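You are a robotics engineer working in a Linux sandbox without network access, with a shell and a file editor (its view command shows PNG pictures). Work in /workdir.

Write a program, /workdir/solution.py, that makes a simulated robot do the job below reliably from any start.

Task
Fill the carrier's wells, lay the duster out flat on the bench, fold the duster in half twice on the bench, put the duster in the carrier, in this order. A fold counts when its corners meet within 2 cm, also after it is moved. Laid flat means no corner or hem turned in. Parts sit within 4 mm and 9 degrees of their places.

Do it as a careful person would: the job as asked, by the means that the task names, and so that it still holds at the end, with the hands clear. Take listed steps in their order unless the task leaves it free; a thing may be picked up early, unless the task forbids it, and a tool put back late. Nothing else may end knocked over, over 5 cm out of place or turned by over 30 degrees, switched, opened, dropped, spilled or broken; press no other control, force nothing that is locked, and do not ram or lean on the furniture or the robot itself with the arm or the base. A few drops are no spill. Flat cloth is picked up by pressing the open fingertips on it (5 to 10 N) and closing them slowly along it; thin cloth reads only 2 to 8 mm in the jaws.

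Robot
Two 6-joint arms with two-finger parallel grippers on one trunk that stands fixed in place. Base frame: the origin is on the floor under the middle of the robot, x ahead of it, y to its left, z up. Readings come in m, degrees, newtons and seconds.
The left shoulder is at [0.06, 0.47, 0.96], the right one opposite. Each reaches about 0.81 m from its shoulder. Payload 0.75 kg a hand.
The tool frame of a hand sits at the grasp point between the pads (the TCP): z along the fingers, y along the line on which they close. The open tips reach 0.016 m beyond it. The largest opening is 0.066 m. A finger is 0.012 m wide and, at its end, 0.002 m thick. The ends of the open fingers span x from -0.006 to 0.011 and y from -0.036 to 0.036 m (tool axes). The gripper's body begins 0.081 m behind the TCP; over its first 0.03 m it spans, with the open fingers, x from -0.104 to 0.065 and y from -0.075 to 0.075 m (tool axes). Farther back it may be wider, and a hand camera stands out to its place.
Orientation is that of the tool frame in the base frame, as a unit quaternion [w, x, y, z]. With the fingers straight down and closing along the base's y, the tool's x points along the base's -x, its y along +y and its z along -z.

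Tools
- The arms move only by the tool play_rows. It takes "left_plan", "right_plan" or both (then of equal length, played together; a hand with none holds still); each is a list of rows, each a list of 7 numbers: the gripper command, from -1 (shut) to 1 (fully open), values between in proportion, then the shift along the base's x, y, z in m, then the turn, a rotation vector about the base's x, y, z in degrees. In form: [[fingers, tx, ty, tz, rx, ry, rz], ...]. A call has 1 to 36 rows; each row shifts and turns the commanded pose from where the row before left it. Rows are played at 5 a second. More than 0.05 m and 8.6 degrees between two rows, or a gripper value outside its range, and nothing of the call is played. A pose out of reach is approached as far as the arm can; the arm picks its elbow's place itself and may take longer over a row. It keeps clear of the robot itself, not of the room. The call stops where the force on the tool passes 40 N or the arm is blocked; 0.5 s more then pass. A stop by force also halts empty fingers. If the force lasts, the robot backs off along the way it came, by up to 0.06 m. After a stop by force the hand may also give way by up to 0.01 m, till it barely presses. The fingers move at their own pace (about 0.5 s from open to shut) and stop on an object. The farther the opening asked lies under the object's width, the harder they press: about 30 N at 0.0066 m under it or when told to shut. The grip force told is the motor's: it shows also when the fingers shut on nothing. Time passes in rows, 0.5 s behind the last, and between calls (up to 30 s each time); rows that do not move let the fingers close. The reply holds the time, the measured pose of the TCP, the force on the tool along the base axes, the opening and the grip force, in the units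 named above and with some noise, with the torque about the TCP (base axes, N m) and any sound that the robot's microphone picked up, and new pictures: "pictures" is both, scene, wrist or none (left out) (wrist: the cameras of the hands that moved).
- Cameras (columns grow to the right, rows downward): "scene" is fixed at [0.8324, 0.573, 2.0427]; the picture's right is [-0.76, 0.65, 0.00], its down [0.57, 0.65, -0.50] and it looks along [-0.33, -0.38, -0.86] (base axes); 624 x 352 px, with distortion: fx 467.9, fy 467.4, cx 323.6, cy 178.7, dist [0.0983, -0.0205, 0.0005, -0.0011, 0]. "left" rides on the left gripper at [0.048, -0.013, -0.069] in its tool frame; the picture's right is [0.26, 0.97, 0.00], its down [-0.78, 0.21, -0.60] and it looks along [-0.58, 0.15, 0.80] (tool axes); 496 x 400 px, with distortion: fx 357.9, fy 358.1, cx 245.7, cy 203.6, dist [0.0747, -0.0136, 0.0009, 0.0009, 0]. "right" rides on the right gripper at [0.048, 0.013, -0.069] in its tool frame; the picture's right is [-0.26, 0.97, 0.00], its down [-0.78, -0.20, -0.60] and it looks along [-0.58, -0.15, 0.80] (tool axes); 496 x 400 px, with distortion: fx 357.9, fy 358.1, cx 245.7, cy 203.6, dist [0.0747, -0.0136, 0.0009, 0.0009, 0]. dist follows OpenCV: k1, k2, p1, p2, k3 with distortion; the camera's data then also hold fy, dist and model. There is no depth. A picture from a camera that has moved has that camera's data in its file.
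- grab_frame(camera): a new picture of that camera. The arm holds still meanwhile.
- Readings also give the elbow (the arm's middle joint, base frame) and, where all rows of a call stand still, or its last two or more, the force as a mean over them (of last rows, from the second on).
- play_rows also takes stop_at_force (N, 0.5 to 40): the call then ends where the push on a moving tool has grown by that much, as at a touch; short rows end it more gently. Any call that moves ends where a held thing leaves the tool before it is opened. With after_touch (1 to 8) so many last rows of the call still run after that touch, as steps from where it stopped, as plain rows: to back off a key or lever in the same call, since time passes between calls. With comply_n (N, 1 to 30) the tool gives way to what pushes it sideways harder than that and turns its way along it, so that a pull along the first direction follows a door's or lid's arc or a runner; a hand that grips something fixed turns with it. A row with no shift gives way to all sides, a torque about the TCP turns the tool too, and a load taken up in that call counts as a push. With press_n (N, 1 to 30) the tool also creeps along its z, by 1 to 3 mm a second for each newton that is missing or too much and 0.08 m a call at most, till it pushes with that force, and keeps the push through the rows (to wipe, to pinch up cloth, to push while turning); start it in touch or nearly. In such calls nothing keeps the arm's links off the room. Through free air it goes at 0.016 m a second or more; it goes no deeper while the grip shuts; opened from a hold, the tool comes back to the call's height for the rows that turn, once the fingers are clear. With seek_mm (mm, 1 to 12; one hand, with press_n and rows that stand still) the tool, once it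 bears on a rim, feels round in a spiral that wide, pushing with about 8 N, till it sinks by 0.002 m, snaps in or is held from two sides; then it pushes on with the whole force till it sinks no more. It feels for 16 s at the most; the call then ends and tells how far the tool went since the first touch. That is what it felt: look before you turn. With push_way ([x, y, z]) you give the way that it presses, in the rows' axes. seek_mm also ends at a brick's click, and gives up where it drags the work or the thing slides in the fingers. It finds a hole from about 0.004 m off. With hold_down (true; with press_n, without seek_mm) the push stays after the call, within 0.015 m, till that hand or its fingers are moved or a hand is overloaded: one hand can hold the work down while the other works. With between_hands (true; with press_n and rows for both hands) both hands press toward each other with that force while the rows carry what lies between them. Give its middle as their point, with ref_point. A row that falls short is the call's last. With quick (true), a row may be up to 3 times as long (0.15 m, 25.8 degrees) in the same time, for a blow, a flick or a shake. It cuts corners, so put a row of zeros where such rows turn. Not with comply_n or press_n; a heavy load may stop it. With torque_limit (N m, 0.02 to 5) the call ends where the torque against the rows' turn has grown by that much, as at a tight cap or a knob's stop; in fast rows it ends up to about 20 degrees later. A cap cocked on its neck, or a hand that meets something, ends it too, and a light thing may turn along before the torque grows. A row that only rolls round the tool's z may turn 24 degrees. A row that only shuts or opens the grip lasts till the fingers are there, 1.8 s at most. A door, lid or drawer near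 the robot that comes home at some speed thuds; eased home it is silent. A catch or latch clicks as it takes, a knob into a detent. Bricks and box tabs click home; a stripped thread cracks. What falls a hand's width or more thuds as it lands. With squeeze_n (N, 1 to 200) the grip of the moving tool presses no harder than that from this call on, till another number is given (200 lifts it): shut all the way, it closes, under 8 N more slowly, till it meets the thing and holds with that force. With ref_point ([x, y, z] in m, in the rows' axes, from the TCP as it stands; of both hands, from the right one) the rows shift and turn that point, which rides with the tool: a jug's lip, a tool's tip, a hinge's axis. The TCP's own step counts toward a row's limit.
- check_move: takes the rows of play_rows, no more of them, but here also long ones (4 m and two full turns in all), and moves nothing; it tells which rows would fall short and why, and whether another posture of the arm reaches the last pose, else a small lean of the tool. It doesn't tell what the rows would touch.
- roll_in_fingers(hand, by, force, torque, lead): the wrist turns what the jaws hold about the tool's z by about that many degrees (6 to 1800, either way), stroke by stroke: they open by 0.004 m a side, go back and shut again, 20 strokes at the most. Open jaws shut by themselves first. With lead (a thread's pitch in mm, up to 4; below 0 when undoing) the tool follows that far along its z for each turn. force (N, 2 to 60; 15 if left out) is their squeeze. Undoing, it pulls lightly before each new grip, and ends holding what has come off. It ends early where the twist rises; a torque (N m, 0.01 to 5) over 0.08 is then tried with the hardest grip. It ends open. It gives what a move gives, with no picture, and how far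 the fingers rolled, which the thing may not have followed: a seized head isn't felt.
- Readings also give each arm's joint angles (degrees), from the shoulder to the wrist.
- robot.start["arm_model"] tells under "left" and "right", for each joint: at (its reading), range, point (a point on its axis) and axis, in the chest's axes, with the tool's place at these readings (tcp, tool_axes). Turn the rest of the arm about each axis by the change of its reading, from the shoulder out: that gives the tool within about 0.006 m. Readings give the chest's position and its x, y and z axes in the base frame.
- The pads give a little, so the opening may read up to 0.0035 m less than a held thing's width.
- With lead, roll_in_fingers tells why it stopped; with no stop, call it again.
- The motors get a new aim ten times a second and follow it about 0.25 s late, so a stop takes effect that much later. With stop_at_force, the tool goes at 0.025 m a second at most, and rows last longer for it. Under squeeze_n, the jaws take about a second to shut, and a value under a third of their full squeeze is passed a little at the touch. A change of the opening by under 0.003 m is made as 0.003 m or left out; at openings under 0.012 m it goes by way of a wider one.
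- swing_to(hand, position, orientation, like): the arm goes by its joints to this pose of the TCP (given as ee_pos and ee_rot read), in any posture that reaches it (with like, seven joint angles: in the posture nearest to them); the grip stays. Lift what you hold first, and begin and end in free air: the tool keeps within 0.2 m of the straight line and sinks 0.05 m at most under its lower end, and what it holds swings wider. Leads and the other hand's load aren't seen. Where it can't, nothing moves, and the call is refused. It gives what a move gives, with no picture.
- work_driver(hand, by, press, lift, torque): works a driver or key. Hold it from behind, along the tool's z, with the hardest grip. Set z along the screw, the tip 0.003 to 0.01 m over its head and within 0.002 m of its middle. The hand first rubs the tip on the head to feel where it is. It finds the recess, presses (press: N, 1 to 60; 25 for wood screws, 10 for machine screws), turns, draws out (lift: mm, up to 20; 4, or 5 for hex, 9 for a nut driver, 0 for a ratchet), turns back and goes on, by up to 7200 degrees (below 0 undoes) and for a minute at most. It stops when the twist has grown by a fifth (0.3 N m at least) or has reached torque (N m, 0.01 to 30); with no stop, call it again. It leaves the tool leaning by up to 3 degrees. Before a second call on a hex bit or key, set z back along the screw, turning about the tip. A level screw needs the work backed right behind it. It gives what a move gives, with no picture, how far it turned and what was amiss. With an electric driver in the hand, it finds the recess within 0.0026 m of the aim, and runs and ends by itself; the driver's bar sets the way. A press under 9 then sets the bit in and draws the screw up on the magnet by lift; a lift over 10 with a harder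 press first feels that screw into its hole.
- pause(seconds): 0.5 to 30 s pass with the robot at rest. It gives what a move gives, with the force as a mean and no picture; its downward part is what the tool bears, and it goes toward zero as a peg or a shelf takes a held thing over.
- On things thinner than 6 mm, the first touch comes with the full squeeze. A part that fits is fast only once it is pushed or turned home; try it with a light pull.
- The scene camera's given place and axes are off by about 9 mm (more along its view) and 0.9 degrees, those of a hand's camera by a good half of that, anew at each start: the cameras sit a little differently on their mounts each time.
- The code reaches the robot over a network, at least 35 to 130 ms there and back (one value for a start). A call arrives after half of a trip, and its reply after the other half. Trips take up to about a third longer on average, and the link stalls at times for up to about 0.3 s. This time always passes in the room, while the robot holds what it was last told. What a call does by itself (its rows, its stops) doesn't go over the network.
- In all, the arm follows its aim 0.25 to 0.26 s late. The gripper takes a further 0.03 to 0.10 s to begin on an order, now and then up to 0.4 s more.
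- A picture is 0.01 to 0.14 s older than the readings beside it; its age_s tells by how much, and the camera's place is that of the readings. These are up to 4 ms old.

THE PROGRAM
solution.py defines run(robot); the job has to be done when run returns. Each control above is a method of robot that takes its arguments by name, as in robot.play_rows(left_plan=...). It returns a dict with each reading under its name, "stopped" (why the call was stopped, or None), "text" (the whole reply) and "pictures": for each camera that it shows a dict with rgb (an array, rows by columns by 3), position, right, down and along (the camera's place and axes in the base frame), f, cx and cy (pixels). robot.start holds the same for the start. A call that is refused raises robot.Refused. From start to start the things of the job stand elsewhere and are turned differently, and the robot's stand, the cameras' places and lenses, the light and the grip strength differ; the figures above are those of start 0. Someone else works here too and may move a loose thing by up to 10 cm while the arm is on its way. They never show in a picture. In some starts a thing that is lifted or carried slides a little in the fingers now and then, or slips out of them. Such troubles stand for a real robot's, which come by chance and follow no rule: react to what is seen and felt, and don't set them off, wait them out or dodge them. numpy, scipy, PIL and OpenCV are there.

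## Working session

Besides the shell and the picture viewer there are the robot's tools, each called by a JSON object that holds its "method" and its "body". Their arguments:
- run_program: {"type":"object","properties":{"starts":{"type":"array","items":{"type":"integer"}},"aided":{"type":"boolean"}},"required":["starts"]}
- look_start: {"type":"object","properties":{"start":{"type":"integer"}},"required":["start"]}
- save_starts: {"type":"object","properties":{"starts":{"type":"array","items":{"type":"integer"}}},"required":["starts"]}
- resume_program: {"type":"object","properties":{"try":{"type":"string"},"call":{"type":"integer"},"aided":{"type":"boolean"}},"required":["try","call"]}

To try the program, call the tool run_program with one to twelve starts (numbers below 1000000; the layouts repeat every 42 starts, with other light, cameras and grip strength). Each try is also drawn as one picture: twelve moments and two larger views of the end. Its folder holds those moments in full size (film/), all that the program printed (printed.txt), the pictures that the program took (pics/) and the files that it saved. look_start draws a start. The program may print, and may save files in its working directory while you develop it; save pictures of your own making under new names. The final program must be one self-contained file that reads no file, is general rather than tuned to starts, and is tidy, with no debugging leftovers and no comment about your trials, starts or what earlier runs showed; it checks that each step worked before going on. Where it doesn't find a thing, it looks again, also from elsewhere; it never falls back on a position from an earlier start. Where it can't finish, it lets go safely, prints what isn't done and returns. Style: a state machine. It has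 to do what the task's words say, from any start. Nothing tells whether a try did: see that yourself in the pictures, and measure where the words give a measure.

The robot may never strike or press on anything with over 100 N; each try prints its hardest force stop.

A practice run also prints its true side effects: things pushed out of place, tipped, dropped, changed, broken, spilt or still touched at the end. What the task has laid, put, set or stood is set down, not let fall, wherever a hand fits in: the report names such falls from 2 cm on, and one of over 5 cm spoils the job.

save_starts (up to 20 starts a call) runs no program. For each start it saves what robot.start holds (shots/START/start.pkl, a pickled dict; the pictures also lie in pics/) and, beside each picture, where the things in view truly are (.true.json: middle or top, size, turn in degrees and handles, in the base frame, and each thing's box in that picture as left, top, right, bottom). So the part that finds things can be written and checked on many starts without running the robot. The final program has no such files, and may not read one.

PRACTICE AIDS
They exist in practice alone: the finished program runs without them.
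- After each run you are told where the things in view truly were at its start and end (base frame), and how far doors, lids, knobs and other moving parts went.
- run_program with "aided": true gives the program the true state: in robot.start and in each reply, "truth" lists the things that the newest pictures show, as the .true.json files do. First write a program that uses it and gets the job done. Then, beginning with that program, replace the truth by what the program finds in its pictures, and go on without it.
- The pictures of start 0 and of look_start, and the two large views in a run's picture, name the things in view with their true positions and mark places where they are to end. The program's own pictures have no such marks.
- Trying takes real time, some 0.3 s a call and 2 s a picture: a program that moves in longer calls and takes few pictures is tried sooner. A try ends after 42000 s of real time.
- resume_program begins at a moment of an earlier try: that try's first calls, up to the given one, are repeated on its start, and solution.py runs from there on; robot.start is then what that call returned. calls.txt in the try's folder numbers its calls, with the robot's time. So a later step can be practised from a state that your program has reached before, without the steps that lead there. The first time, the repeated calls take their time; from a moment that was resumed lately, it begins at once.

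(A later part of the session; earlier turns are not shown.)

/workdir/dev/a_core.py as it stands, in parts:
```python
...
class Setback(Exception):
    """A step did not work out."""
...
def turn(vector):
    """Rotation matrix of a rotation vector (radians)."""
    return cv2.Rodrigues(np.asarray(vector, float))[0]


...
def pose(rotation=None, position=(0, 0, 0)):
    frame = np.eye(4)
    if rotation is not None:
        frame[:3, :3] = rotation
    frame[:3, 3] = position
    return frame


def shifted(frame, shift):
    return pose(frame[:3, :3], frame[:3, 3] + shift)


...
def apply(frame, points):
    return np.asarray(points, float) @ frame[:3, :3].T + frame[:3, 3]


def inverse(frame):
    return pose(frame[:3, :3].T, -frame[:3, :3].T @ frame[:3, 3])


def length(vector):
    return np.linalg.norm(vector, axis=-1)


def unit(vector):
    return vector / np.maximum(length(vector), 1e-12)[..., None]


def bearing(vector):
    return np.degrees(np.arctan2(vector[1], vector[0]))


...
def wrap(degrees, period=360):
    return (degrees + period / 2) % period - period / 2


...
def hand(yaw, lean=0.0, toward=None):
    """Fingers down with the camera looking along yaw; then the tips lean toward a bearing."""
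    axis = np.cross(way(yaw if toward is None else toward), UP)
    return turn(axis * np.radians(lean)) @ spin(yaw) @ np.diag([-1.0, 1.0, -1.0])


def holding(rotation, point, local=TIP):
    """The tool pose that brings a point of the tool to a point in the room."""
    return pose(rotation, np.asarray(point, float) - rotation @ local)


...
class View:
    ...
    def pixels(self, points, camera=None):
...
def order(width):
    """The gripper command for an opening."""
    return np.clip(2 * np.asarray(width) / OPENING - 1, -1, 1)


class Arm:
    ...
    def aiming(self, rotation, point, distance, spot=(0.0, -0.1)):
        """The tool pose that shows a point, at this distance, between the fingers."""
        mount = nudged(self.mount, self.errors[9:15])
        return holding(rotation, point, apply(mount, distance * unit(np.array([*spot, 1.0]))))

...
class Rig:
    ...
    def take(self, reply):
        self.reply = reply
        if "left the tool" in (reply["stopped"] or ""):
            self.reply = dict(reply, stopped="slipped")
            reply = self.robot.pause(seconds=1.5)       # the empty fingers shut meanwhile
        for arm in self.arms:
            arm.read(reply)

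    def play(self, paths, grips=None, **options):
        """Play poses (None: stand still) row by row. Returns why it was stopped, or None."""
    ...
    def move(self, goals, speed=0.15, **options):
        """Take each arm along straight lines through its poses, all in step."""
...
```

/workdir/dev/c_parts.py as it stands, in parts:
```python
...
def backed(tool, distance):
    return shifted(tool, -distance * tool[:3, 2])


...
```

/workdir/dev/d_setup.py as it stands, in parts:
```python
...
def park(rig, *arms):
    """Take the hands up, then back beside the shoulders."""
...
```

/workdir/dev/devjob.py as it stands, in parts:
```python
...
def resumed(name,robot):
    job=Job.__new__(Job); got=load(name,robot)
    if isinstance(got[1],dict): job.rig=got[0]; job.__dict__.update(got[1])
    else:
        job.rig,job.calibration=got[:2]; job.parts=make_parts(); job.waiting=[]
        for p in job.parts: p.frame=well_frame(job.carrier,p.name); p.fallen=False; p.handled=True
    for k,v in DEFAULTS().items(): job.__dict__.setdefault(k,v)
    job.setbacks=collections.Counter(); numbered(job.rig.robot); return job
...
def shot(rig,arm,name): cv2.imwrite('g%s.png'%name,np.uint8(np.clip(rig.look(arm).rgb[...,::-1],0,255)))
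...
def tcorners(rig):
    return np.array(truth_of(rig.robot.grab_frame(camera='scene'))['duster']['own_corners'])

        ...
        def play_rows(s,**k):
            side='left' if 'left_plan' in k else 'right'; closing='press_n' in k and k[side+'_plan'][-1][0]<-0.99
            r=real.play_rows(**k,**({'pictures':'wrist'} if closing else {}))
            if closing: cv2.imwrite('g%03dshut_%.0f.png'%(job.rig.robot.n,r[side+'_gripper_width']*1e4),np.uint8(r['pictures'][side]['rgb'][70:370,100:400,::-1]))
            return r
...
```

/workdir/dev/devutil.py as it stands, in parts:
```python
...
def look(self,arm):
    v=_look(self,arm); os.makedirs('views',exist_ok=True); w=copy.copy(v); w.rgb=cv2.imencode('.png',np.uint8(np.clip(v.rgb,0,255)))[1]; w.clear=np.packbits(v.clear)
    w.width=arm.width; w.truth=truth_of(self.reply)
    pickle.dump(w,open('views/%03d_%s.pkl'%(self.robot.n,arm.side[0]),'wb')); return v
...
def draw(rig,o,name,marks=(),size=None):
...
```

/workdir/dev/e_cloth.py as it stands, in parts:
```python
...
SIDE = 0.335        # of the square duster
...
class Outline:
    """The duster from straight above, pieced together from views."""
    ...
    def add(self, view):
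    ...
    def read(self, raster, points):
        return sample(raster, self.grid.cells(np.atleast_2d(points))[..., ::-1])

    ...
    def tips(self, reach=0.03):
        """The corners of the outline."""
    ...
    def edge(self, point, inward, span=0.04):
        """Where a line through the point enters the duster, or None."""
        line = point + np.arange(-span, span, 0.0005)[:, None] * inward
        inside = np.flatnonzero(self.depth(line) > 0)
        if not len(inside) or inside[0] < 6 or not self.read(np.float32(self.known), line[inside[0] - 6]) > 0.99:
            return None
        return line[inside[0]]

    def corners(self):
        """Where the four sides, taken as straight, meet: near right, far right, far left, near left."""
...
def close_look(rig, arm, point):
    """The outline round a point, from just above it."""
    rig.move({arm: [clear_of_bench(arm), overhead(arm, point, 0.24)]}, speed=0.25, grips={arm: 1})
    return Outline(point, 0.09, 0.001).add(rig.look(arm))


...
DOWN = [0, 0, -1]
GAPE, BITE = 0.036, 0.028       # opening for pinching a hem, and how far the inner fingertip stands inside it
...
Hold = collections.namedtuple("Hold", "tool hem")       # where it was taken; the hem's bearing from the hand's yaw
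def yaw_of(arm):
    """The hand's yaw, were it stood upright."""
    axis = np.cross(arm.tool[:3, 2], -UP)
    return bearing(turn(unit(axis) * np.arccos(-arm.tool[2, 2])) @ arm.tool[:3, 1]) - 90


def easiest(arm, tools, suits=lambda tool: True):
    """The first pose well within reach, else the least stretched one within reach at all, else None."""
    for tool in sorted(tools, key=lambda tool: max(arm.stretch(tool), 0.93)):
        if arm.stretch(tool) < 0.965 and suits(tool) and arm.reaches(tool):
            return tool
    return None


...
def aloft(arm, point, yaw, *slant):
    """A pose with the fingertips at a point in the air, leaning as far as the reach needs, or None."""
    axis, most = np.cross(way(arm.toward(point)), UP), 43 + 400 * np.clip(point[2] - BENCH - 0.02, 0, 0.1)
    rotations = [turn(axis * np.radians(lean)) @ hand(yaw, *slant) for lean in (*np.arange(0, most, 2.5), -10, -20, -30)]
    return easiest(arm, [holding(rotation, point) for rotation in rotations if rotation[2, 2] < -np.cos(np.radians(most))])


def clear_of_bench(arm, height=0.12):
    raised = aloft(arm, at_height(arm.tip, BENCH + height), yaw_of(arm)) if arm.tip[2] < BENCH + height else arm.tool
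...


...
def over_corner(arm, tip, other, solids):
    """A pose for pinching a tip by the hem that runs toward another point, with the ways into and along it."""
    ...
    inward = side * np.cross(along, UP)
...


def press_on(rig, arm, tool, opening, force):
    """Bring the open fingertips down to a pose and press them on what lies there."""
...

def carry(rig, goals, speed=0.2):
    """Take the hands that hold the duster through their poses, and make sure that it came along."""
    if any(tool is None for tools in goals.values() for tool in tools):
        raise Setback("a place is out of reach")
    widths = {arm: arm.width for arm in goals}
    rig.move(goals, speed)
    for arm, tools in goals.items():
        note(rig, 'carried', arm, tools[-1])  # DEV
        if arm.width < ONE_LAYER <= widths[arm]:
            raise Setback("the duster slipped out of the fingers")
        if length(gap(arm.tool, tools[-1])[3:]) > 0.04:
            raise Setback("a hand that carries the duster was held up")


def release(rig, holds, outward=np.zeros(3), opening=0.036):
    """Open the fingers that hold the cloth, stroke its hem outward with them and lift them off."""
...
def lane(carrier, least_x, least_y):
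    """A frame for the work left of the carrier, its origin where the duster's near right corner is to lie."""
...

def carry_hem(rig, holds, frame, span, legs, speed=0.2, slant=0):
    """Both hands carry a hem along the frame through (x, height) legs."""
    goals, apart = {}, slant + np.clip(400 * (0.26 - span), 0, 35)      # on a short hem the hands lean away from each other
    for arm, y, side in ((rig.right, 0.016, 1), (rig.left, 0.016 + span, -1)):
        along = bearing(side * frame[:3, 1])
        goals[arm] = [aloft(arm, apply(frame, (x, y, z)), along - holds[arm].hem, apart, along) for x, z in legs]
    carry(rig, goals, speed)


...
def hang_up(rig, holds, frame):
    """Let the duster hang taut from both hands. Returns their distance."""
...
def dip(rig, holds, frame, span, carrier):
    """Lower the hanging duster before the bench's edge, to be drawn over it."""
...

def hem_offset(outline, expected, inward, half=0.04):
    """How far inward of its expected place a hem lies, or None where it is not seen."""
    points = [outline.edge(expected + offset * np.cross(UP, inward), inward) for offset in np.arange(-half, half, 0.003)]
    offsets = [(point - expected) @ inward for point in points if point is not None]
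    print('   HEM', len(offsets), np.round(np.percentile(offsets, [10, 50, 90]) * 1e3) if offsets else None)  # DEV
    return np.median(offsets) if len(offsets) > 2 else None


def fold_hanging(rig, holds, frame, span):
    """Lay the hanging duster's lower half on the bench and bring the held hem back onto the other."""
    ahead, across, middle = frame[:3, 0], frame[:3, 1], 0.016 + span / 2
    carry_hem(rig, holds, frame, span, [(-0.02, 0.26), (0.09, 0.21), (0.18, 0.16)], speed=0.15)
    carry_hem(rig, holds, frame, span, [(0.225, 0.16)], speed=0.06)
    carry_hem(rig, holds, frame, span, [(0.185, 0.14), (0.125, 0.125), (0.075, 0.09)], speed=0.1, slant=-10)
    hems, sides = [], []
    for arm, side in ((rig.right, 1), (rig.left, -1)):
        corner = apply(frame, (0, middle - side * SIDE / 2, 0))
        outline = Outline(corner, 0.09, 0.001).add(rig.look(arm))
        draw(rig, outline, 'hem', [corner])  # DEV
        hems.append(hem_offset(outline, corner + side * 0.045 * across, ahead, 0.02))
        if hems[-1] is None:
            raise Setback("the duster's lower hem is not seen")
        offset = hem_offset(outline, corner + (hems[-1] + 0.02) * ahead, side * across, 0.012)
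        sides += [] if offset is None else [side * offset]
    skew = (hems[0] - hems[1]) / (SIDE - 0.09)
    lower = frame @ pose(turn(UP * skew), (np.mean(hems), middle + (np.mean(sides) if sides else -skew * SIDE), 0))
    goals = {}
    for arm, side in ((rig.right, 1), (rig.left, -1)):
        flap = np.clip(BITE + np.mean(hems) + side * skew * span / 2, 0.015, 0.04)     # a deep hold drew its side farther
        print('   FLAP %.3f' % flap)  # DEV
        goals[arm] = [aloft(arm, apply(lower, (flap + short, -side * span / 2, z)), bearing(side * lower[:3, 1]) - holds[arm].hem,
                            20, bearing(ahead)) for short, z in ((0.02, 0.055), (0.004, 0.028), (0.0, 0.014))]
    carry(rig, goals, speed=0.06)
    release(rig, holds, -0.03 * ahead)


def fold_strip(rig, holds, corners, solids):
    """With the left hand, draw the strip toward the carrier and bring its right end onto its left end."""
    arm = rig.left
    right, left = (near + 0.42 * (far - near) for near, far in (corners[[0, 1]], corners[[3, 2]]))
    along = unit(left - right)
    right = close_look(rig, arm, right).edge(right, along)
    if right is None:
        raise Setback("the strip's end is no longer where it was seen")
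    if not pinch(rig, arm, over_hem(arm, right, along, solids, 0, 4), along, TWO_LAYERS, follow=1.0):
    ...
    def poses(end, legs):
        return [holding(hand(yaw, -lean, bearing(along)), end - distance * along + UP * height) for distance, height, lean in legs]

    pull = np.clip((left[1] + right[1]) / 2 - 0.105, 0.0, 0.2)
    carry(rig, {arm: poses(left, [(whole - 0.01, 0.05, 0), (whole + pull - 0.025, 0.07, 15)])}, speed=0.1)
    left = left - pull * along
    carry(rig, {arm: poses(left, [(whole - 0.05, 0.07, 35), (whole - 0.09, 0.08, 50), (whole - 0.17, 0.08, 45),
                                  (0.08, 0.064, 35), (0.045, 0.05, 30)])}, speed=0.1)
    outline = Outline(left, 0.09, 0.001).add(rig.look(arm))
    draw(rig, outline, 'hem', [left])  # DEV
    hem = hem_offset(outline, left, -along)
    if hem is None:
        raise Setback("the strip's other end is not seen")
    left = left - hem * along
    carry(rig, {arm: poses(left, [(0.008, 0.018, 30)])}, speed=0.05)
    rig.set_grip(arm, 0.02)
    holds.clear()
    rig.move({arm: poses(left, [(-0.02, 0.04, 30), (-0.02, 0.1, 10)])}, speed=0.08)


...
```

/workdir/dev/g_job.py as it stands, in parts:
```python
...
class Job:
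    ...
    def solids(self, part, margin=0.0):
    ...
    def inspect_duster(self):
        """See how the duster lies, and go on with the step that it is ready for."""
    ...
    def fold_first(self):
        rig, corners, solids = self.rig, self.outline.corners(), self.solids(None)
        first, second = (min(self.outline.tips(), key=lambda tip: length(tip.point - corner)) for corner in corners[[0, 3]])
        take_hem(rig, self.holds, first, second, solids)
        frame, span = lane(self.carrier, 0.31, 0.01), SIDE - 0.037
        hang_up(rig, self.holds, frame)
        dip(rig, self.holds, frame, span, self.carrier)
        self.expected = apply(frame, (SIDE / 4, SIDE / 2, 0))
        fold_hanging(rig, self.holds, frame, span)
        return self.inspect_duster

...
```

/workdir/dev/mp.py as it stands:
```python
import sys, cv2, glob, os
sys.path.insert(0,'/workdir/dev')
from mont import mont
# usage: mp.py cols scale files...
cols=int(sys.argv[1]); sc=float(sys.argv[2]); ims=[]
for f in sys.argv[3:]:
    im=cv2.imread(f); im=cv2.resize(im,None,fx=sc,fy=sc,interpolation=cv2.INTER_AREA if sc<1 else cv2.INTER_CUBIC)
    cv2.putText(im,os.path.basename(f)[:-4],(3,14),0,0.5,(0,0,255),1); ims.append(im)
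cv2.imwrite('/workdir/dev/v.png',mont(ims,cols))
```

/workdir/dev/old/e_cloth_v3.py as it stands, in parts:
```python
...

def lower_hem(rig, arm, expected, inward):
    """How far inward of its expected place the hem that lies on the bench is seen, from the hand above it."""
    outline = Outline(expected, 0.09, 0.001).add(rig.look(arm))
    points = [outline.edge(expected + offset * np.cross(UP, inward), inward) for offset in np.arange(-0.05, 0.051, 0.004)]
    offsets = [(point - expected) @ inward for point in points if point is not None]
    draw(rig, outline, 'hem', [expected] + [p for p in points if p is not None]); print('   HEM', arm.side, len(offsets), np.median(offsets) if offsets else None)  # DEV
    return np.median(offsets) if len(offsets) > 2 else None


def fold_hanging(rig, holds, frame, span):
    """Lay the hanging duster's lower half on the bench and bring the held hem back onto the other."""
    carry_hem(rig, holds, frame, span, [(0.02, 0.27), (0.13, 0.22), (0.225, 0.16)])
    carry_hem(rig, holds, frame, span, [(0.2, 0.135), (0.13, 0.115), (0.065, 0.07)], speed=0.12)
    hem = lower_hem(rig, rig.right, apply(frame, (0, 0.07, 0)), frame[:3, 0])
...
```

View /workdir/dev/v.png

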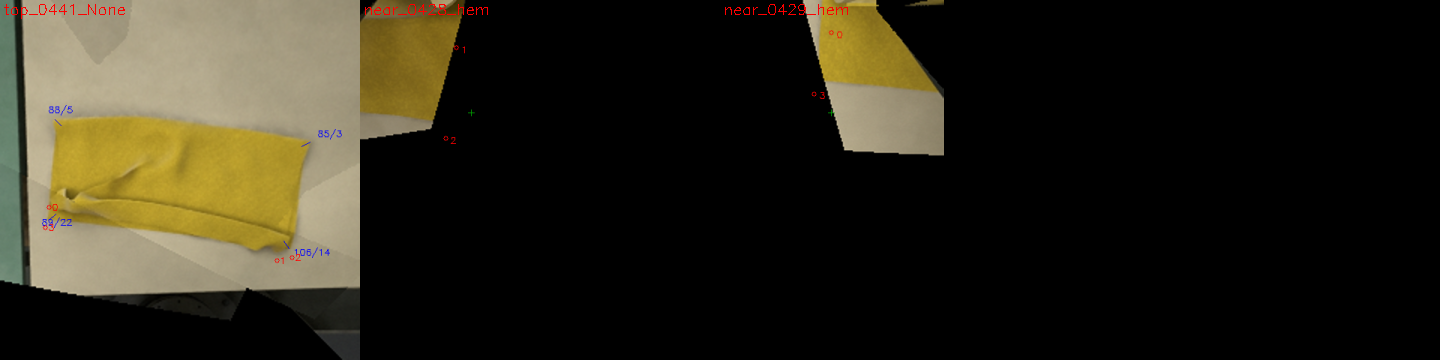

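```bash
cd /workdir; python3 - <<'E'
s=open('dev/e_cloth.py').read()
a=s.index('def fold_hanging('); b=s.index('def fold_strip(')
s=s[:a]+'''def fold_square(rig, holds, frame, carrier):
    """Lay the held duster's lower half anew, bring the held hem back onto the other, slack, and pull it straight there."""
    span, ahead = SIDE - 0.062, frame[:3, 0]
    carry(rig, {arm: [backed(arm.tool, 0.08)] for arm in holds})
    dip(rig, holds, frame, span, carrier)
    carry_hem(rig, holds, frame, span, [(-0.02, 0.26), (0.09, 0.21), (0.18, 0.16)], speed=0.15)
    carry_hem(rig, holds, frame, span, [(0.225, 0.16)], speed=0.06)
    carry_hem(rig, holds, frame, span, [(0.185, 0.14), (0.125, 0.12), (0.07, 0.08)], speed=0.1)
    hems, middle = [], 0.016 + span / 2
    for arm, side in ((rig.right, 1), (rig.left, -1)):
        hems.append(lower_hem(rig, arm, apply(frame, (0, middle - side * 0.11, 0)), ahead))
    skew = (hems[0] - hems[1]) / 0.22
    lower, goals = frame @ pose(turn(UP * skew), (np.mean(hems), middle - skew * SIDE / 2, 0)), {}
    for arm, side in ((rig.right, 1), (rig.left, -1)):
        flap = np.clip(BITE + np.mean(hems) + side * skew * span / 2, 0.02, 0.038)      # a deep hold drew its side farther
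        print('   FLAP %.3f' % (BITE + np.mean(hems) + side * skew * span / 2))  # DEV
        legs = [(flap + 0.012, span, 0.045), (flap, span, 0.02), (flap, SIDE - 0.037, 0.016)]
        goals[arm] = [aloft(arm, apply(lower, (x, -side * apart / 2, z)), bearing(side * lower[:3, 1]) - holds[arm].hem)
                      for x, apart, z in legs]
    carry(rig, goals, speed=0.06)
    release(rig, holds, -0.03 * ahead)


'''+s[b:]
a=s.index('def hem_offset('); b=s.index('def fold_square(')
s=s[:a]+'''def lower_hem(rig, arm, expected, inward):
    """How far inward of its expected place the hem that lies on the bench is seen, from the hand above it."""
    outline, along = Outline(expected, 0.09, 0.001).add(rig.look(arm)), np.cross(UP, inward)
    points = [outline.edge(expected + offset * along, inward) for offset in np.arange(-0.04, 0.041, 0.003)]
    points = np.array([point - expected for point in points if point is not None])
    draw(rig, outline, 'hem', [expected, *(p + expected for p in points[::3])])  # DEV
    if len(points) < 6:
        raise Setback("the duster's lower hem is not seen")
    print('   HEM', arm.side, len(points), np.polyfit(points @ along, points @ inward, 1))  # DEV
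    return np.polyfit(points @ along, points @ inward, 1)[1]


'''+s[b:]
s=s.replace('''outline = Outline(left, 0.09, 0.001).add(rig.look(arm))
    draw(rig, outline, 'hem', [left])  # DEV
    hem = hem_offset(outline, left, -along)
    if hem is None:
        raise Setback("the strip's other end is not seen")
    left = left - hem * along''','left = left - lower_hem(rig, arm, left, -along) * along')
s=s.replace(", speed=0.2, slant=0):",", speed=0.2):").replace("slant + np.clip(400","np.clip(400")
open('dev/e_cloth.py','w').write(s)
s=open('dev/g_job.py').read()
s=s.replace('''        frame, span = lane(self.carrier, 0.31, 0.01), SIDE - 0.037
        hang_up(rig, self.holds, frame)
        dip(rig, self.holds, frame, span, self.carrier)
''','''        frame = lane(self.carrier, 0.3, 0.01)
''').replace("fold_hanging(rig, self.holds, frame, span)","fold_square(rig, self.holds, frame, self.carrier)")
open('dev/g_job.py','w').write(s)
E
```

```text
(no output)
```

{"method": "resume_program", "body": {"try": "075_start13", "call": 398, "aided": true}}

```text
start 13: the program ran to its end; ended at 747 s after 60 calls; force stops 0; side effects: none; picture: runs/089_start13/film.png
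truly, at the start (base frame, m): screen spray middle [0.601, -0.429, 0.796], turned -87.0 degrees; contact cleaner middle [0.593, -0.299, 0.791], turned -87.0 degrees; dusting brush middle [0.585, -0.174, 0.784], turned -87.0 degrees; heat paste middle [0.605, -0.494, 0.767], turned -87.0 degrees; solder dispenser middle [0.597, -0.364, 0.775], turned -87.0 degrees; fuse pack middle [0.589, -0.234, 0.77], turned -87.0 degrees; duster middle [0.482, 0.097, 0.761], its own corners [[0.456, 0.102, 0.741], [0.404, 0.032, 0.761], [0.609, 0.074, 0.741], [0.515, 0.204, 0.742]], 24% lying open; bench top [0.582, -0.272, 0.74], turned -88.0 degrees; carrier top [0.395, -0.292, 0.744], turned -88.0 degrees; house-call carrier middle [0.397, -0.357, 0.757], turned -88.0 degrees; long steel tray middle [0.595, -0.334, 0.746], turned -87.0 degrees
truly, at the end (base frame, m): screen spray middle [0.473, -0.434, 0.796], turned -135.0 degrees; contact cleaner middle [0.475, -0.498, 0.791], turned -103.0 degrees; dusting brush middle [0.404, -0.436, 0.784], turned -144.0 degrees; heat paste middle [0.407, -0.499, 0.767], turned 175.0 degrees; solder dispenser middle [0.335, -0.439, 0.775], turned -95.0 degrees; fuse pack middle [0.336, -0.502, 0.77], turned -88.0 degrees; duster middle [0.366, 0.167, 0.743], its own corners [[0.291, 0.327, 0.749], [0.283, 0.016, 0.746], [0.269, 0.019, 0.742], [0.317, 0.343, 0.741]], 50% lying open; bench top [0.582, -0.272, 0.74], turned -88.0 degrees; carrier top [0.396, -0.292, 0.744], turned -88.0 degrees; house-call carrier middle [0.398, -0.357, 0.757], turned -88.0 degrees; folded blue t-shirt middle [0.484, -0.759, 0.769], turned -87.0 degrees; folded blue t-shirt middle [0.491, -0.766, 0.749], turned -90.0 degrees; long steel tray middle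 [0.595, -0.334, 0.746], turned -86.0 degrees
```

```bash
cd /workdir; P='^[0-9]+ +([^c ]|c[^a])' W=185 N=60 dev/shown.sh 1 4 0.75 'top_*.png' 'near_*hem.png'
```

```text
== runs/089_start13
407    PINCH r t=671 tip [ 0.286 -0.051  0.765] lean 2 str 0.78 F [-0.6  1.4 -3.3] w 2.6  
415    PINCH l t=684 tip [0.283 0.233 0.765] lean 3 str 0.53 F [-0.9 -1.  -3.5] w 2.2  
417 LEG [283 -47 103] [281 231 104] | [271 253 115] [270 -53 118] [545 -62   1] [523 269   1]
419 LEG [212  28 279] [209 301 282] | [199 322 294] [199  21 293] [173  13 -36] [192 342 -15]
421 LEG [483  23 150] [480 301 154] | [471 320 164] [466  14 160] [243  22   1] [281 350   2]
423 LEG [522  24 153] [524 298 156] | [516 316 166] [505  14 162] [277  20   1] [315 348   2]
425 LEG [370  27  84] [370 299  87] | [360 320  97] [356  20  97] [277  20   1] [315 348   2]
426    HEM right 18 [ 0.1121 -0.0072]
427    HEM left 26 [0.1374 0.0165]
427    FLAP 0.018
427    FLAP 0.047
429 LEG [306  32  21] [355 320  18] | [347 341  27] [292  26  34] [274  20   1] [317 350   2]
439    SHAPE area 0.0556 sides [176. 336. 156. 333.] corners [-5. -7.  1. -9.] strays [-2. -6. -2. -5.] [4. 3. 4. 9.] at [0.2821 0.0165]
439    TRUE open 0.5 top 0.76 pairs(01 12 23 30 02 13) [309.   9. 333.  34. 312. 330.] z [11.  9.  1.  1.]
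439 STATE folds 1 t=718
447    PINCH l t=732 tip [0.359 0.033 0.767] lean 3 str 0.89 F [ 1.8 -3.2 -2.7] w 1.8  
451 fold_second: the fingers did not get both layers
458    SHAPE area 0.0551 sides [172. 334. 164. 327.] corners [ -5. -15.   1. -15.] strays [ -7. -13.  -7.  -3.] [5. 4. 4. 7.] at [0.2823 0.0156]
458    TRUE open 0.5 top 0.765 pairs(01 12 23 30 02 13) [311.  15. 328.  32. 309. 329.] z [9. 6. 2. 1.]
458 STATE folds None t=747
```

View /workdir/dev/v.png

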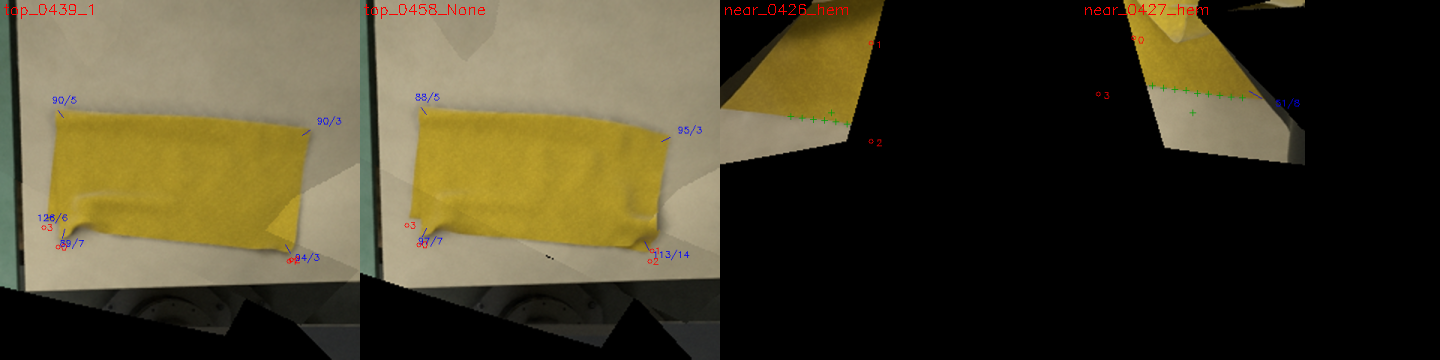

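```bash
cd /workdir; ls dev/old dev/*.py | tr '\n' ' '; grep -n -i "def fold\|def pinch" -r dev/*.py dev/old/*.py | head -20
cat > solution.py <<'E'
import sys; sys.path.insert(0,'/workdir/dev')
from x_pinch import *
@guarded
def run(robot):
    job=resumed('cyc3_13',robot); o=job.outline; q=o.corners(); rig=job.rig; L,R=rig.arms
    other,tip=[min(o.tips(),key=lambda t:length(t.point-q[i])) for i in (0,3)]
    o=close_look(rig,L,tip.point+0.02*tip.inward); tip=min(o.tips(),key=lambda t:length(t.point-tip.point))
    T,a,b=over_corner(L,tip,other.point,job.solids(None)); press_on(rig,L,T,GAPE,7)
    p=L.tip+UP*0.015
    V=easiest(R,[R.aiming(hand(88,lean),p,d,(0,-0.3)) for d in (0.21,0.24,0.27) for lean in (15,20,25)],lambda t:t[2,3]>BENCH+0.03)
    rig.move({R:[shifted(V,UP*0.1),V]})
    def snap(n):
        v=rig.look(R); c=v.pixels(L.tip+UP*0.005).astype(int); im=np.pad(np.uint8(np.clip(v.rgb[...,::-1],0,255)),((80,80),(80,80),(0,0)))
        cv2.imwrite('g%03d_%s.png'%(rig.robot.n,n),cv2.resize(im[c[1]+30:c[1]+130,c[0]+10:c[0]+150],None,fx=2.6,fy=2.6,interpolation=cv2.INTER_CUBIC)); print(n,L.width,((tcorners(rig)[[0,3]]-L.tip)*1e3).round().ravel(),L.tip)
    snap('down')
    for w in (0.028,0.02,0.012,0):
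        rig.take(rig.robot.play_rows(left_plan=[[float(order(x)),*map(float,0.0011*a),0,0,0] for x in (w+0.004,w)],press_n=7,push_way=DOWN)); L.grip=float(order(w)); snap('w%.0f'%(w*1e3))
    for k in range(2): rig.move({L:shifted(L.tool,UP*0.02)},speed=0.08); snap('up')
E
```

```text
dev/a_core.py dev/b_sight.py dev/c_parts.py dev/crop.py dev/d_setup.py dev/devjob.py dev/devutil.py dev/e_cloth.py dev/f_flat.py dev/g_job.py dev/geo.py dev/lib0.py dev/mont.py dev/mp.py dev/rings.py dev/sc.py dev/sol_cloth.py dev/sol_parts.py dev/t1.py dev/t10.py dev/t11.py dev/t12.py dev/t13.py dev/t14.py dev/t15.py dev/t16.py dev/t17.py dev/t18.py dev/t19.py dev/t2.py dev/t20.py dev/t21.py dev/t3.py dev/t30.py dev/t31.py dev/t32.py dev/t33.py dev/t34.py dev/t35.py dev/t36.py dev/t37.py dev/t38.py dev/t4.py dev/t40.py dev/t5.py dev/t6.py dev/t7.py dev/t8.py dev/t9.py dev/tab.py dev/vw.py dev/x_cloth.py dev/x_cloth_old.py dev/x_modes.py dev/x_parts.py dev/x_pinch.py  dev/old: e_cloth_v1.py e_cloth_v2.py e_cloth_v3.py g_job_v1.py dev/e_cloth.py:128:    def folds(self):
dev/e_cloth.py:268:def pinch(rig, arm, tool, inward, least=ONE_LAYER, opening=GAPE, follow=0.55):
dev/e_cloth.py:481:def fold_square(rig, holds, frame, carrier):
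dev/e_cloth.py:504:def fold_strip(rig, holds, corners, solids):
dev/g_job.py:182:    def fold_first(self):
dev/g_job.py:191:    def fold_second(self):
dev/x_cloth.py:43:def pinch_tip(rig,arm,p,u,name,opening=0.035,inset=0.012):
dev/x_cloth_old.py:22:def pinch(rig,arm,point,closing,opening=0.035,look=True,force=7,rows=10):
dev/old/e_cloth_v1.py:144:def pinch(rig, arm, point, closing, opening, force=7):
dev/old/e_cloth_v2.py:210:def pinch(rig, arm, tool, opening, inward=np.zeros(3)):
dev/old/e_cloth_v3.py:128:    def folds(self):
dev/old/e_cloth_v3.py:268:def pinch(rig, arm, tool, inward, least=ONE_LAYER, opening=GAPE, follow=0.55):
dev/old/e_cloth_v3.py:461:def fold_hanging(rig, holds, frame, span):
dev/old/e_cloth_v3.py:472:def fold_strip(rig, holds, corners, solids):
```

{"method": "resume_program", "body": {"try": "075_start13", "call": 398, "aided": true}}

```text
start 13: the program ran to its end; ended at 683 s after 27 calls; force stops 0; side effects: hc cloth is still touched; picture: runs/090_start13/film.png
truly, at the start (base frame, m): screen spray middle [0.601, -0.429, 0.796], turned -87.0 degrees; contact cleaner middle [0.593, -0.299, 0.791], turned -87.0 degrees; dusting brush middle [0.585, -0.174, 0.784], turned -87.0 degrees; heat paste middle [0.605, -0.494, 0.767], turned -87.0 degrees; solder dispenser middle [0.597, -0.364, 0.775], turned -87.0 degrees; fuse pack middle [0.589, -0.234, 0.77], turned -87.0 degrees; duster middle [0.482, 0.097, 0.761], its own corners [[0.456, 0.102, 0.741], [0.404, 0.032, 0.761], [0.609, 0.074, 0.741], [0.515, 0.204, 0.742]], 24% lying open; bench top [0.582, -0.272, 0.74], turned -88.0 degrees; carrier top [0.395, -0.292, 0.744], turned -88.0 degrees; house-call carrier middle [0.397, -0.357, 0.757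], turned -88.0 degrees; long steel tray middle [0.595, -0.334, 0.746], turned -87.0 degrees
truly, at the end (base frame, m): screen spray middle [0.473, -0.434, 0.796], turned -135.0 degrees; contact cleaner middle [0.475, -0.498, 0.791], turned -103.0 degrees; dusting brush middle [0.404, -0.436, 0.784], turned -144.0 degrees; heat paste middle [0.407, -0.499, 0.767], turned 175.0 degrees; solder dispenser middle [0.335, -0.439, 0.775], turned -95.0 degrees; fuse pack middle [0.336, -0.502, 0.77], turned -88.0 degrees; duster middle [0.404, 0.105, 0.743], its own corners [[0.27, 0.272, 0.768], [0.233, -0.048, 0.742], [0.568, -0.065, 0.741], [0.573, 0.267, 0.741]], 96% lying open; bench top [0.582, -0.272, 0.74], turned -88.0 degrees; carrier top [0.396, -0.292, 0.744], turned -88.0 degrees; blue plug middle [0.29, 0.505, 0.746], turned -88.0 degrees; blue lead middle [0.421, 0.507, 0.743]; white plug middle [0.285, 0.56, 0.746], turned -88.0 degrees; white lead middle [0.419, 0.562, 0.743]; yellow plug middle [0.292, 0.615, 0.746], turned -88.0 degrees; blue plug middle [0.552, 0.513, 0.746], turned -88.0 degrees; yellow lead middle [0.417, 0.618, 0.743]
```

```bash
cd /workdir; P='^[0-9]+ +([^c ]|c[^a])' W=185 N=60 dev/shown.sh 1 4 1 'g*.png'
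```

```text
== runs/090_start13
407 down 0.0365 [-20.  22.   1. 317.  10.   1.] [0.279  0.2384 0.7395]
410 w28 0.0278 [-24.  21.   1. 312.  13.   1.] [0.2778 0.2391 0.7396]
413 w20 0.0187 [-18.  20.   1. 303.  17.   1.] [0.2813 0.2386 0.7396]
416 w12 0.0106 [-19.  22.   1. 301.  18.   1.] [0.2835 0.2383 0.7398]
419 w0 0.0027 [-11.  24.   1. 293.  22.   1.] [0.2856 0.2379 0.7401]
422 up 0.0026 [-10.  22.   2. 288.  21.  -8.] [0.2823 0.245  0.749 ]
425 up 0.0026 [-10.  21.   2. 293.  16. -25.] [0.2804 0.2508 0.7656]
```

View /workdir/dev/v.png

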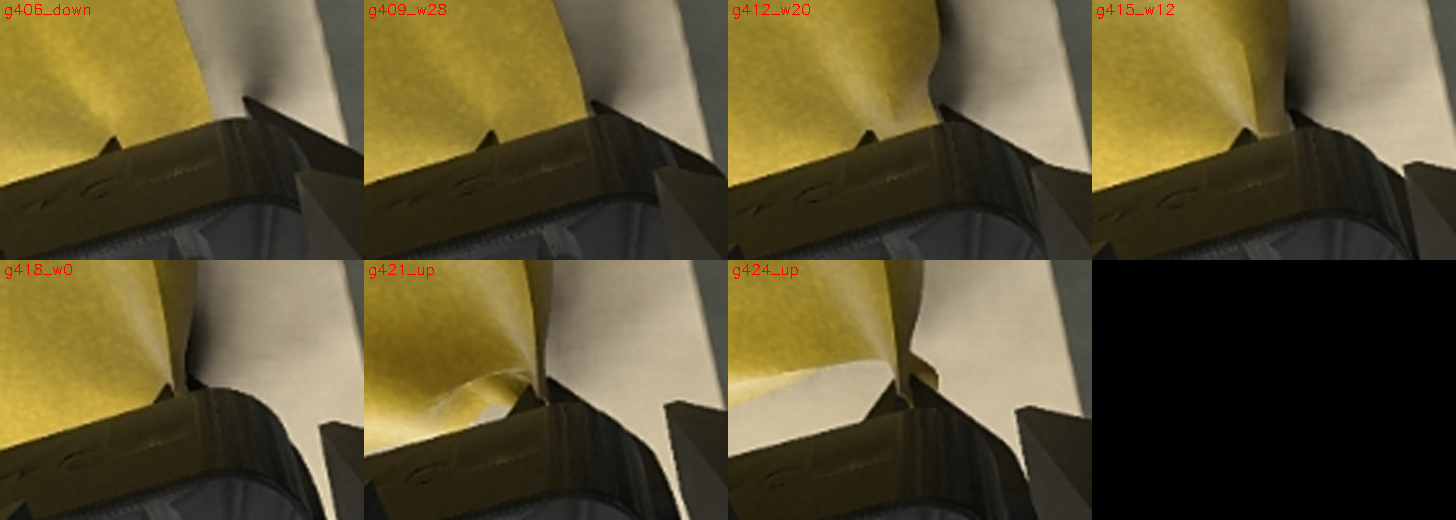

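```bash
cd /workdir; sed -n 1,60p dev/x_cloth_old.py | cut -c1-200; ls runs | sed -n 10,60p | tr '\n' ' '; ls runs/030_start0 2>/dev/null
```

```text
from devutil import *
from d_setup import *
def st(rig,arm,s):
    print(s,'#%d'%rig.robot.n,'t=%.1f'%rig.reply['time'],'tip',arm.tip,'F',arm.force,'w',arm.width,rig.reply['stopped'],flush=True)
OFF=np.array([-0.0074,-0.0059,0]); ZO=0.0055
def corners(rig,say=''):
    d=duster(rig,say); return np.array(d['own_corners'])+OFF, d
def reach_pose(arm,point,yaw,leans=range(0,50,5),tol=(0,15,-15,30,-30,45,-45,60,-60,90)):
    """hand pose at point; closing axis level; yaw modulo 180"""
    t=arm.toward(point)
    for dy in tol:
        y=t+wrap(yaw+dy-t,180)
        for lean in leans:
            P=holding(hand(y,lean),point)
            if arm.reaches(P) and arm.reaches(shifted(P,UP*0.04)): return P,y,lean
    raise Setback('unreachable %s'%point)
def air_pose(arm,point,yaw,least=0):
    for lean in range(least,90,5):
        P=holding(hand(yaw,lean,arm.toward(point)),point)
        if arm.reaches(P): return P
    raise Setback('unreachable air %s'%point)
def pinch(rig,arm,point,closing,opening=0.035,look=True,force=7,rows=10):
    p=at_height(point,BENCH+ZO)
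    P,y,lean=reach_pose(arm,p,closing+90)
    g=2*opening/OPENING-1
    rig.move({arm:[air_pose(arm,at_height(arm.tip,max(arm.tip[2],0.86)),bearing(arm.tool[:3,1])-90),shifted(P,UP*0.1)]},grips={arm:g},speed=0.2)
    rig.move({arm:shifted(P,UP*0.035)})
    rig.move({arm:shifted(P,UP*0.010)},speed=0.08); st(rig,arm,'hover (aim %s lean %d)'%(p,lean))
    if look: rig.look(arm)
    rig.play({arm:[None]*8},press_n=force); st(rig,arm,'press')
    rig.play({arm:[None]*rows},{arm:np.linspace(arm.grip,-1,rows)},press_n=force); st(rig,arm,'shut')
    if look: rig.look(arm)
    return y
def carry(rig,arm,points,yaws,speed=0.2):
    rig.move({arm:[air_pose(arm,np.array(p),y) for p,y in zip(points,yaws)]},speed=speed); st(rig,arm,'carried')
def release(rig,arm,width=0.03):
    rig.set_grip(arm,width)
    rig.move({arm:air_pose(arm,arm.tip+UP*0.1,bearing(arm.tool[:3,1])-90)})
def survey(rig,arm,point,dist=0.42):
    rig.move({arm:viewpoint(arm,at_height(point,BENCH),dist,lean=-15,spot=(0,-0.12))},speed=0.25,grips={arm:1})
    return rig.look(arm)
def topdown(view,name,low=(0.2,-0.08),high=(0.8,0.52),d=None):
    G=Grid(low,high,0.001); f,seen=G.unwarp(view,view.rgb,BENCH+0.003)
    im=np.ascontiguousarray(np.uint8(np.clip(f*seen[...,None],0,255))[...,::-1])
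    if d is not None:
        for i,c in enumerate(np.array(d['own_corners'])+OFF):
            r,k=G.cells(c).astype(int); cv2.circle(im,(int(k),int(r)),5,(0,0,255),1); cv2.putText(im,str(i),(int(k)+6,int(r)),0,0.5,(0,0,255),1)
    cv2.imwrite('top_%s.png'%name,im)
def snap(rig,arm,name,point=None):
    c,d=corners(rig,name)
    v=survey(rig,arm,np.array(d['centre']) if point is None else point); c,d=corners(rig,name); topdown(v,name,d=d)
    return c,d
def draglay(rig,arm,start,end,yaw0,L=0.44,speed=0.2):
    start=at_height(start,BENCH); end=at_height(end,BENCH); dd=unit(end-start); D=length(end-start)
    yaw=yaw0
    pts=[arm.tip+UP*0.1,at_height(arm.tip*0.5+start*0.5,BENCH+L*0.85),start+UP*(L+0.02)]
    carry(rig,arm,pts,[bearing(arm.tool[:3,1])-90,yaw,yaw]); corners(rig,'hanging')
    pts=[start+dd*D*f+UP*(0.03+(L-0.03)*(1-f)) for f in (0.25,0.5,0.75,1)]+[end+UP*0.015]
    carry(rig,arm,pts,[yaw]*5,speed); release(rig,arm)
def yaw_of(arm): return bearing(arm.tool[:3,1])-90
008_start8 009_start8 010_start1 011_start1 012_start1 013_start1 014_start1 015_start1 016_start1 017_start1 018_start1 019_start1 020_start1 021_start1 022_start1 023_start1 024_start1 025_start1 026_start1 027_start1 028_start1 029_start1 030_start1 031_start1 032_start1 033_start1 034_start1 035_start1 036_start1 037_start1 038_start0 038_start1 038_start34 039_start1 040_start1 041_start1 042_start1 043_start1 044_start1 045_start1 046_start1 047_start1 048_start1 049_start1 050_start1 051_start1 052_start1 053_start1 054_start1 055_start1 056_start1 
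```

```bash
cd /workdir; cat > dev/x_fold.py <<'E'
from devjob import *
import e_cloth
def leg(rig,say):
    c=tcorners(rig); print(say,*[((a.tip-UP*BENCH)*1e3).round().astype(int) for a in (rig.right,rig.left)],'w',round(rig.right.width*1e3,1),round(rig.left.width*1e3,1),'|',*((c-UP*BENCH)*1e3).round().astype(int))
def take_p(job,arm,tip,other,lip,gape,side):
    rig=job.rig; o=close_look(rig,arm,tip.point+0.02*tip.inward); tip=min(o.tips(),key=lambda t:length(t.point-tip.point))
    b=unit(other-tip.point); a=np.cross(b,UP); a*=np.sign(a@tip.inward)
    p=tip.point+((o.edge(tip.point+side*b,a)-tip.point)@a+lip+gape/2)*a; p=o.edge(p,b)+side*b
    T=easiest(arm,[holding(hand(bearing(b),lean),p) for lean in range(0,46,5)])
    press_on(rig,arm,T,gape,7); widths=np.r_[np.arange(gape-0.005,0.006,-0.005),0,0]
    rig.play({arm:[None]*len(widths)},{arm:order(widths)},press_n=7,push_way=DOWN)
    rig.move({arm:shifted(arm.tool,UP*0.025+a*gape/2)},speed=0.08); leg(rig,'TAKEN')
    job.holds[arm]=Hold(arm.tool,wrap(bearing(b)-yaw_of(arm)))
def fold_p(job,lip=0.012,gape=0.044,side=0.015,slack=0.02,force=4):
    rig,holds=job.rig,job.holds; o=job.outline; q=o.corners(); L,R=rig.arms
    a,b=[min(o.tips(),key=lambda t:length(t.point-q[i])) for i in (0,3)]
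    park(rig,L); take_p(job,R,a,b.point,lip,gape,side); take_p(job,L,b,a.point,lip,gape,side)
    frame=lane(job.carrier,0.3,0.01); full=SIDE-2*side; span=full-slack; ahead=frame[:3,0]; depth=lip+gape
    carry(rig,{arm:[backed(arm.tool,0.08)] for arm in holds})
    before=apply(inverse(frame)@job.carrier,[(-0.185,0.25,0),(-0.185,0.55,0)])[:,0].min()
    carry_hem(rig,holds,frame,span,[(before,0.34),(before,0.25)]); leg(rig,'hang')
    carry_hem(rig,holds,frame,span,[(-0.02,0.235),(0.08,0.19),(0.165,0.14)],speed=0.15)
    carry_hem(rig,holds,frame,span,[(0.21,0.14)],speed=0.06); leg(rig,'drag')
    carry_hem(rig,holds,frame,span,[(0.175,0.12),(0.125,0.105),(0.085,0.075)],speed=0.1)
    middle=0.016+span/2; hems=[lower_hem(rig,arm,apply(frame,(0,middle-s*0.11,0)),ahead) for arm,s in ((R,1),(L,-1))]
    skew=(hems[0]-hems[1])/0.22; lower=frame@pose(turn(UP*skew),(np.mean(hems),middle-skew*SIDE/2,0)); ahead=lower[:3,0]
    def at(arm,s,x,apart,z): return easiest(arm,[holding(hand(bearing(s*lower[:3,1]),lean),apply(lower,(x,-s*apart/2,z))) for lean in range(0,46,5)])
    carry(rig,{arm:[at(arm,s,*l) for l in ((depth+0.002,span,0.045),(depth-0.004,full,0.025),(depth,full,0.012))] for arm,s in ((R,1),(L,-1))},speed=0.06); leg(rig,'low')
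    rig.play({arm:[None]*6 for arm in holds},press_n=force,push_way=DOWN); leg(rig,'pressed'); shot(rig,L,'0L'); shot(rig,R,'0R')
    widths=np.linspace(0.009,gape,8); steps=np.diff(np.r_[-0.002,widths])/2
    rows=[[float(order(w)),*map(float,-d*ahead),0,0,0] for w,d in zip(widths,steps)]
    rig.take(rig.robot.play_rows(left_plan=rows,right_plan=rows,press_n=force,push_way=DOWN)); L.grip=R.grip=float(order(gape)); leg(rig,'spread'); shot(rig,L,'1L'); shot(rig,R,'1R')
    rig.move({arm:clear_of_bench(arm) for arm in holds}); holds.clear(); leg(rig,'off')
    job.expected=apply(frame,(SIDE/4,SIDE/2,0)); job.folds=0; return job.inspect_duster()
E
cat > solution.py <<'E'
import sys; sys.path.insert(0,'/workdir/dev')
from x_fold import *
@guarded
def run(robot):
    job=resumed('cyc3_13',robot); fold_p(job)
E
```

```text
(no output)
```

{"method": "resume_program", "body": {"try": "075_start13", "call": 398, "aided": true}}

```text
start 13: the program ran to its end; ended at 725 s after 47 calls; force stops 0; side effects: none; picture: runs/091_start13/film.png
truly, at the start (base frame, m): screen spray middle [0.601, -0.429, 0.796], turned -87.0 degrees; contact cleaner middle [0.593, -0.299, 0.791], turned -87.0 degrees; dusting brush middle [0.585, -0.174, 0.784], turned -87.0 degrees; heat paste middle [0.605, -0.494, 0.767], turned -87.0 degrees; solder dispenser middle [0.597, -0.364, 0.775], turned -87.0 degrees; fuse pack middle [0.589, -0.234, 0.77], turned -87.0 degrees; duster middle [0.482, 0.097, 0.761], its own corners [[0.456, 0.102, 0.741], [0.404, 0.032, 0.761], [0.609, 0.074, 0.741], [0.515, 0.204, 0.742]], 24% lying open; bench top [0.582, -0.272, 0.74], turned -88.0 degrees; carrier top [0.395, -0.292, 0.744], turned -88.0 degrees; house-call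 carrier middle [0.397, -0.357, 0.757], turned -88.0 degrees; long steel tray middle [0.595, -0.334, 0.746], turned -87.0 degrees
truly, at the end (base frame, m): screen spray middle [0.473, -0.434, 0.796], turned -135.0 degrees; contact cleaner middle [0.475, -0.498, 0.791], turned -103.0 degrees; dusting brush middle [0.404, -0.436, 0.784], turned -144.0 degrees; heat paste middle [0.407, -0.499, 0.767], turned 175.0 degrees; solder dispenser middle [0.335, -0.439, 0.775], turned -95.0 degrees; fuse pack middle [0.336, -0.502, 0.77], turned -88.0 degrees; duster middle [0.371, 0.156, 0.744], its own corners [[0.345, 0.324, 0.743], [0.306, 0.003, 0.746], [0.284, -0.007, 0.741], [0.294, 0.32, 0.746]], 47% lying open; bench top [0.582, -0.272, 0.74], turned -88.0 degrees; carrier top [0.396, -0.292, 0.744], turned -88.0 degrees; house-call carrier middle [0.398, -0.357, 0.757], turned -88.0 degrees; folded blue t-shirt middle [0.484, -0.759, 0.769], turned -87.0 degrees; folded blue t-shirt middle [0.491, -0.766, 0.749], turned -90.0 degrees; blue plug middle [0.29, 0.505, 0.746], turned -88.0 degrees; long steel tray middle [0.595, -0.334, 0.746], turned -86.0 degrees
```

```bash
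cd /workdir; P='^[0-9]+ +([^c ]|c[^a])' W=185 N=60 dev/shown.sh 1 5 0.62 'top*.png' 'g*.png'
```

```text
== runs/091_start13
408 TAKEN [324 -62  24] [328 529 252] w 2.6 65.9 | [256 255   1] [308 -74   6] [571 -94   1] [594 239   1]
417 TAKEN [325 -61  24] [320 239  25] w 2.6 2.2 | [305 255  10] [308 -74   6] [576 -78   1] [571 255   1]
420 hang [209  31 251] [209 313 253] w 2.6 2.2 | [195 329 241] [193  22 234] [162  29 -31] [233 340   1]
423 drag [508  28 137] [511 312 137] w 2.6 2.2 | [493 325 125] [493  25 116] [305  -8   1] [298 323   4]
425    HEM right 21 [-0.0147  0.0158]
426    HEM left 26 [-0.0522  0.0111]
428 low [373  13  13] [365 317  16] w 2.6 2.2 | [352 332   1] [346   4   4] [304  -7   1] [298 323   4]
430 pressed [374  14   5] [368 316  11] w 2.6 2.4 | [346 331   1] [345   4   3] [305  -7   1] [294 321   6]
434 spread [362  10   4] [348 316   1] w 43.8 43.8 | [345 324   2] [312   4   5] [286  -9   1] [294 320   3]
438 off [351  14 115] [346 316 119] w 44.5 43.7 | [345 324   3] [306   3   6] [284  -7   1] [294 320   6]
445    SHAPE area 0.0541 sides [165. 337. 156. 335.] corners [-4. -4. -4. -7.] strays [-3. -4. -7. -2.] [6. 2. 3. 4.] at [ 0.297  -0.0102]
445    TRUE open 0.47 top 0.763 pairs(01 12 23 30 02 13) [323.  25. 327.  51. 337. 317.] z [3. 6. 1. 6.]
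445 STATE folds 1 t=725
```

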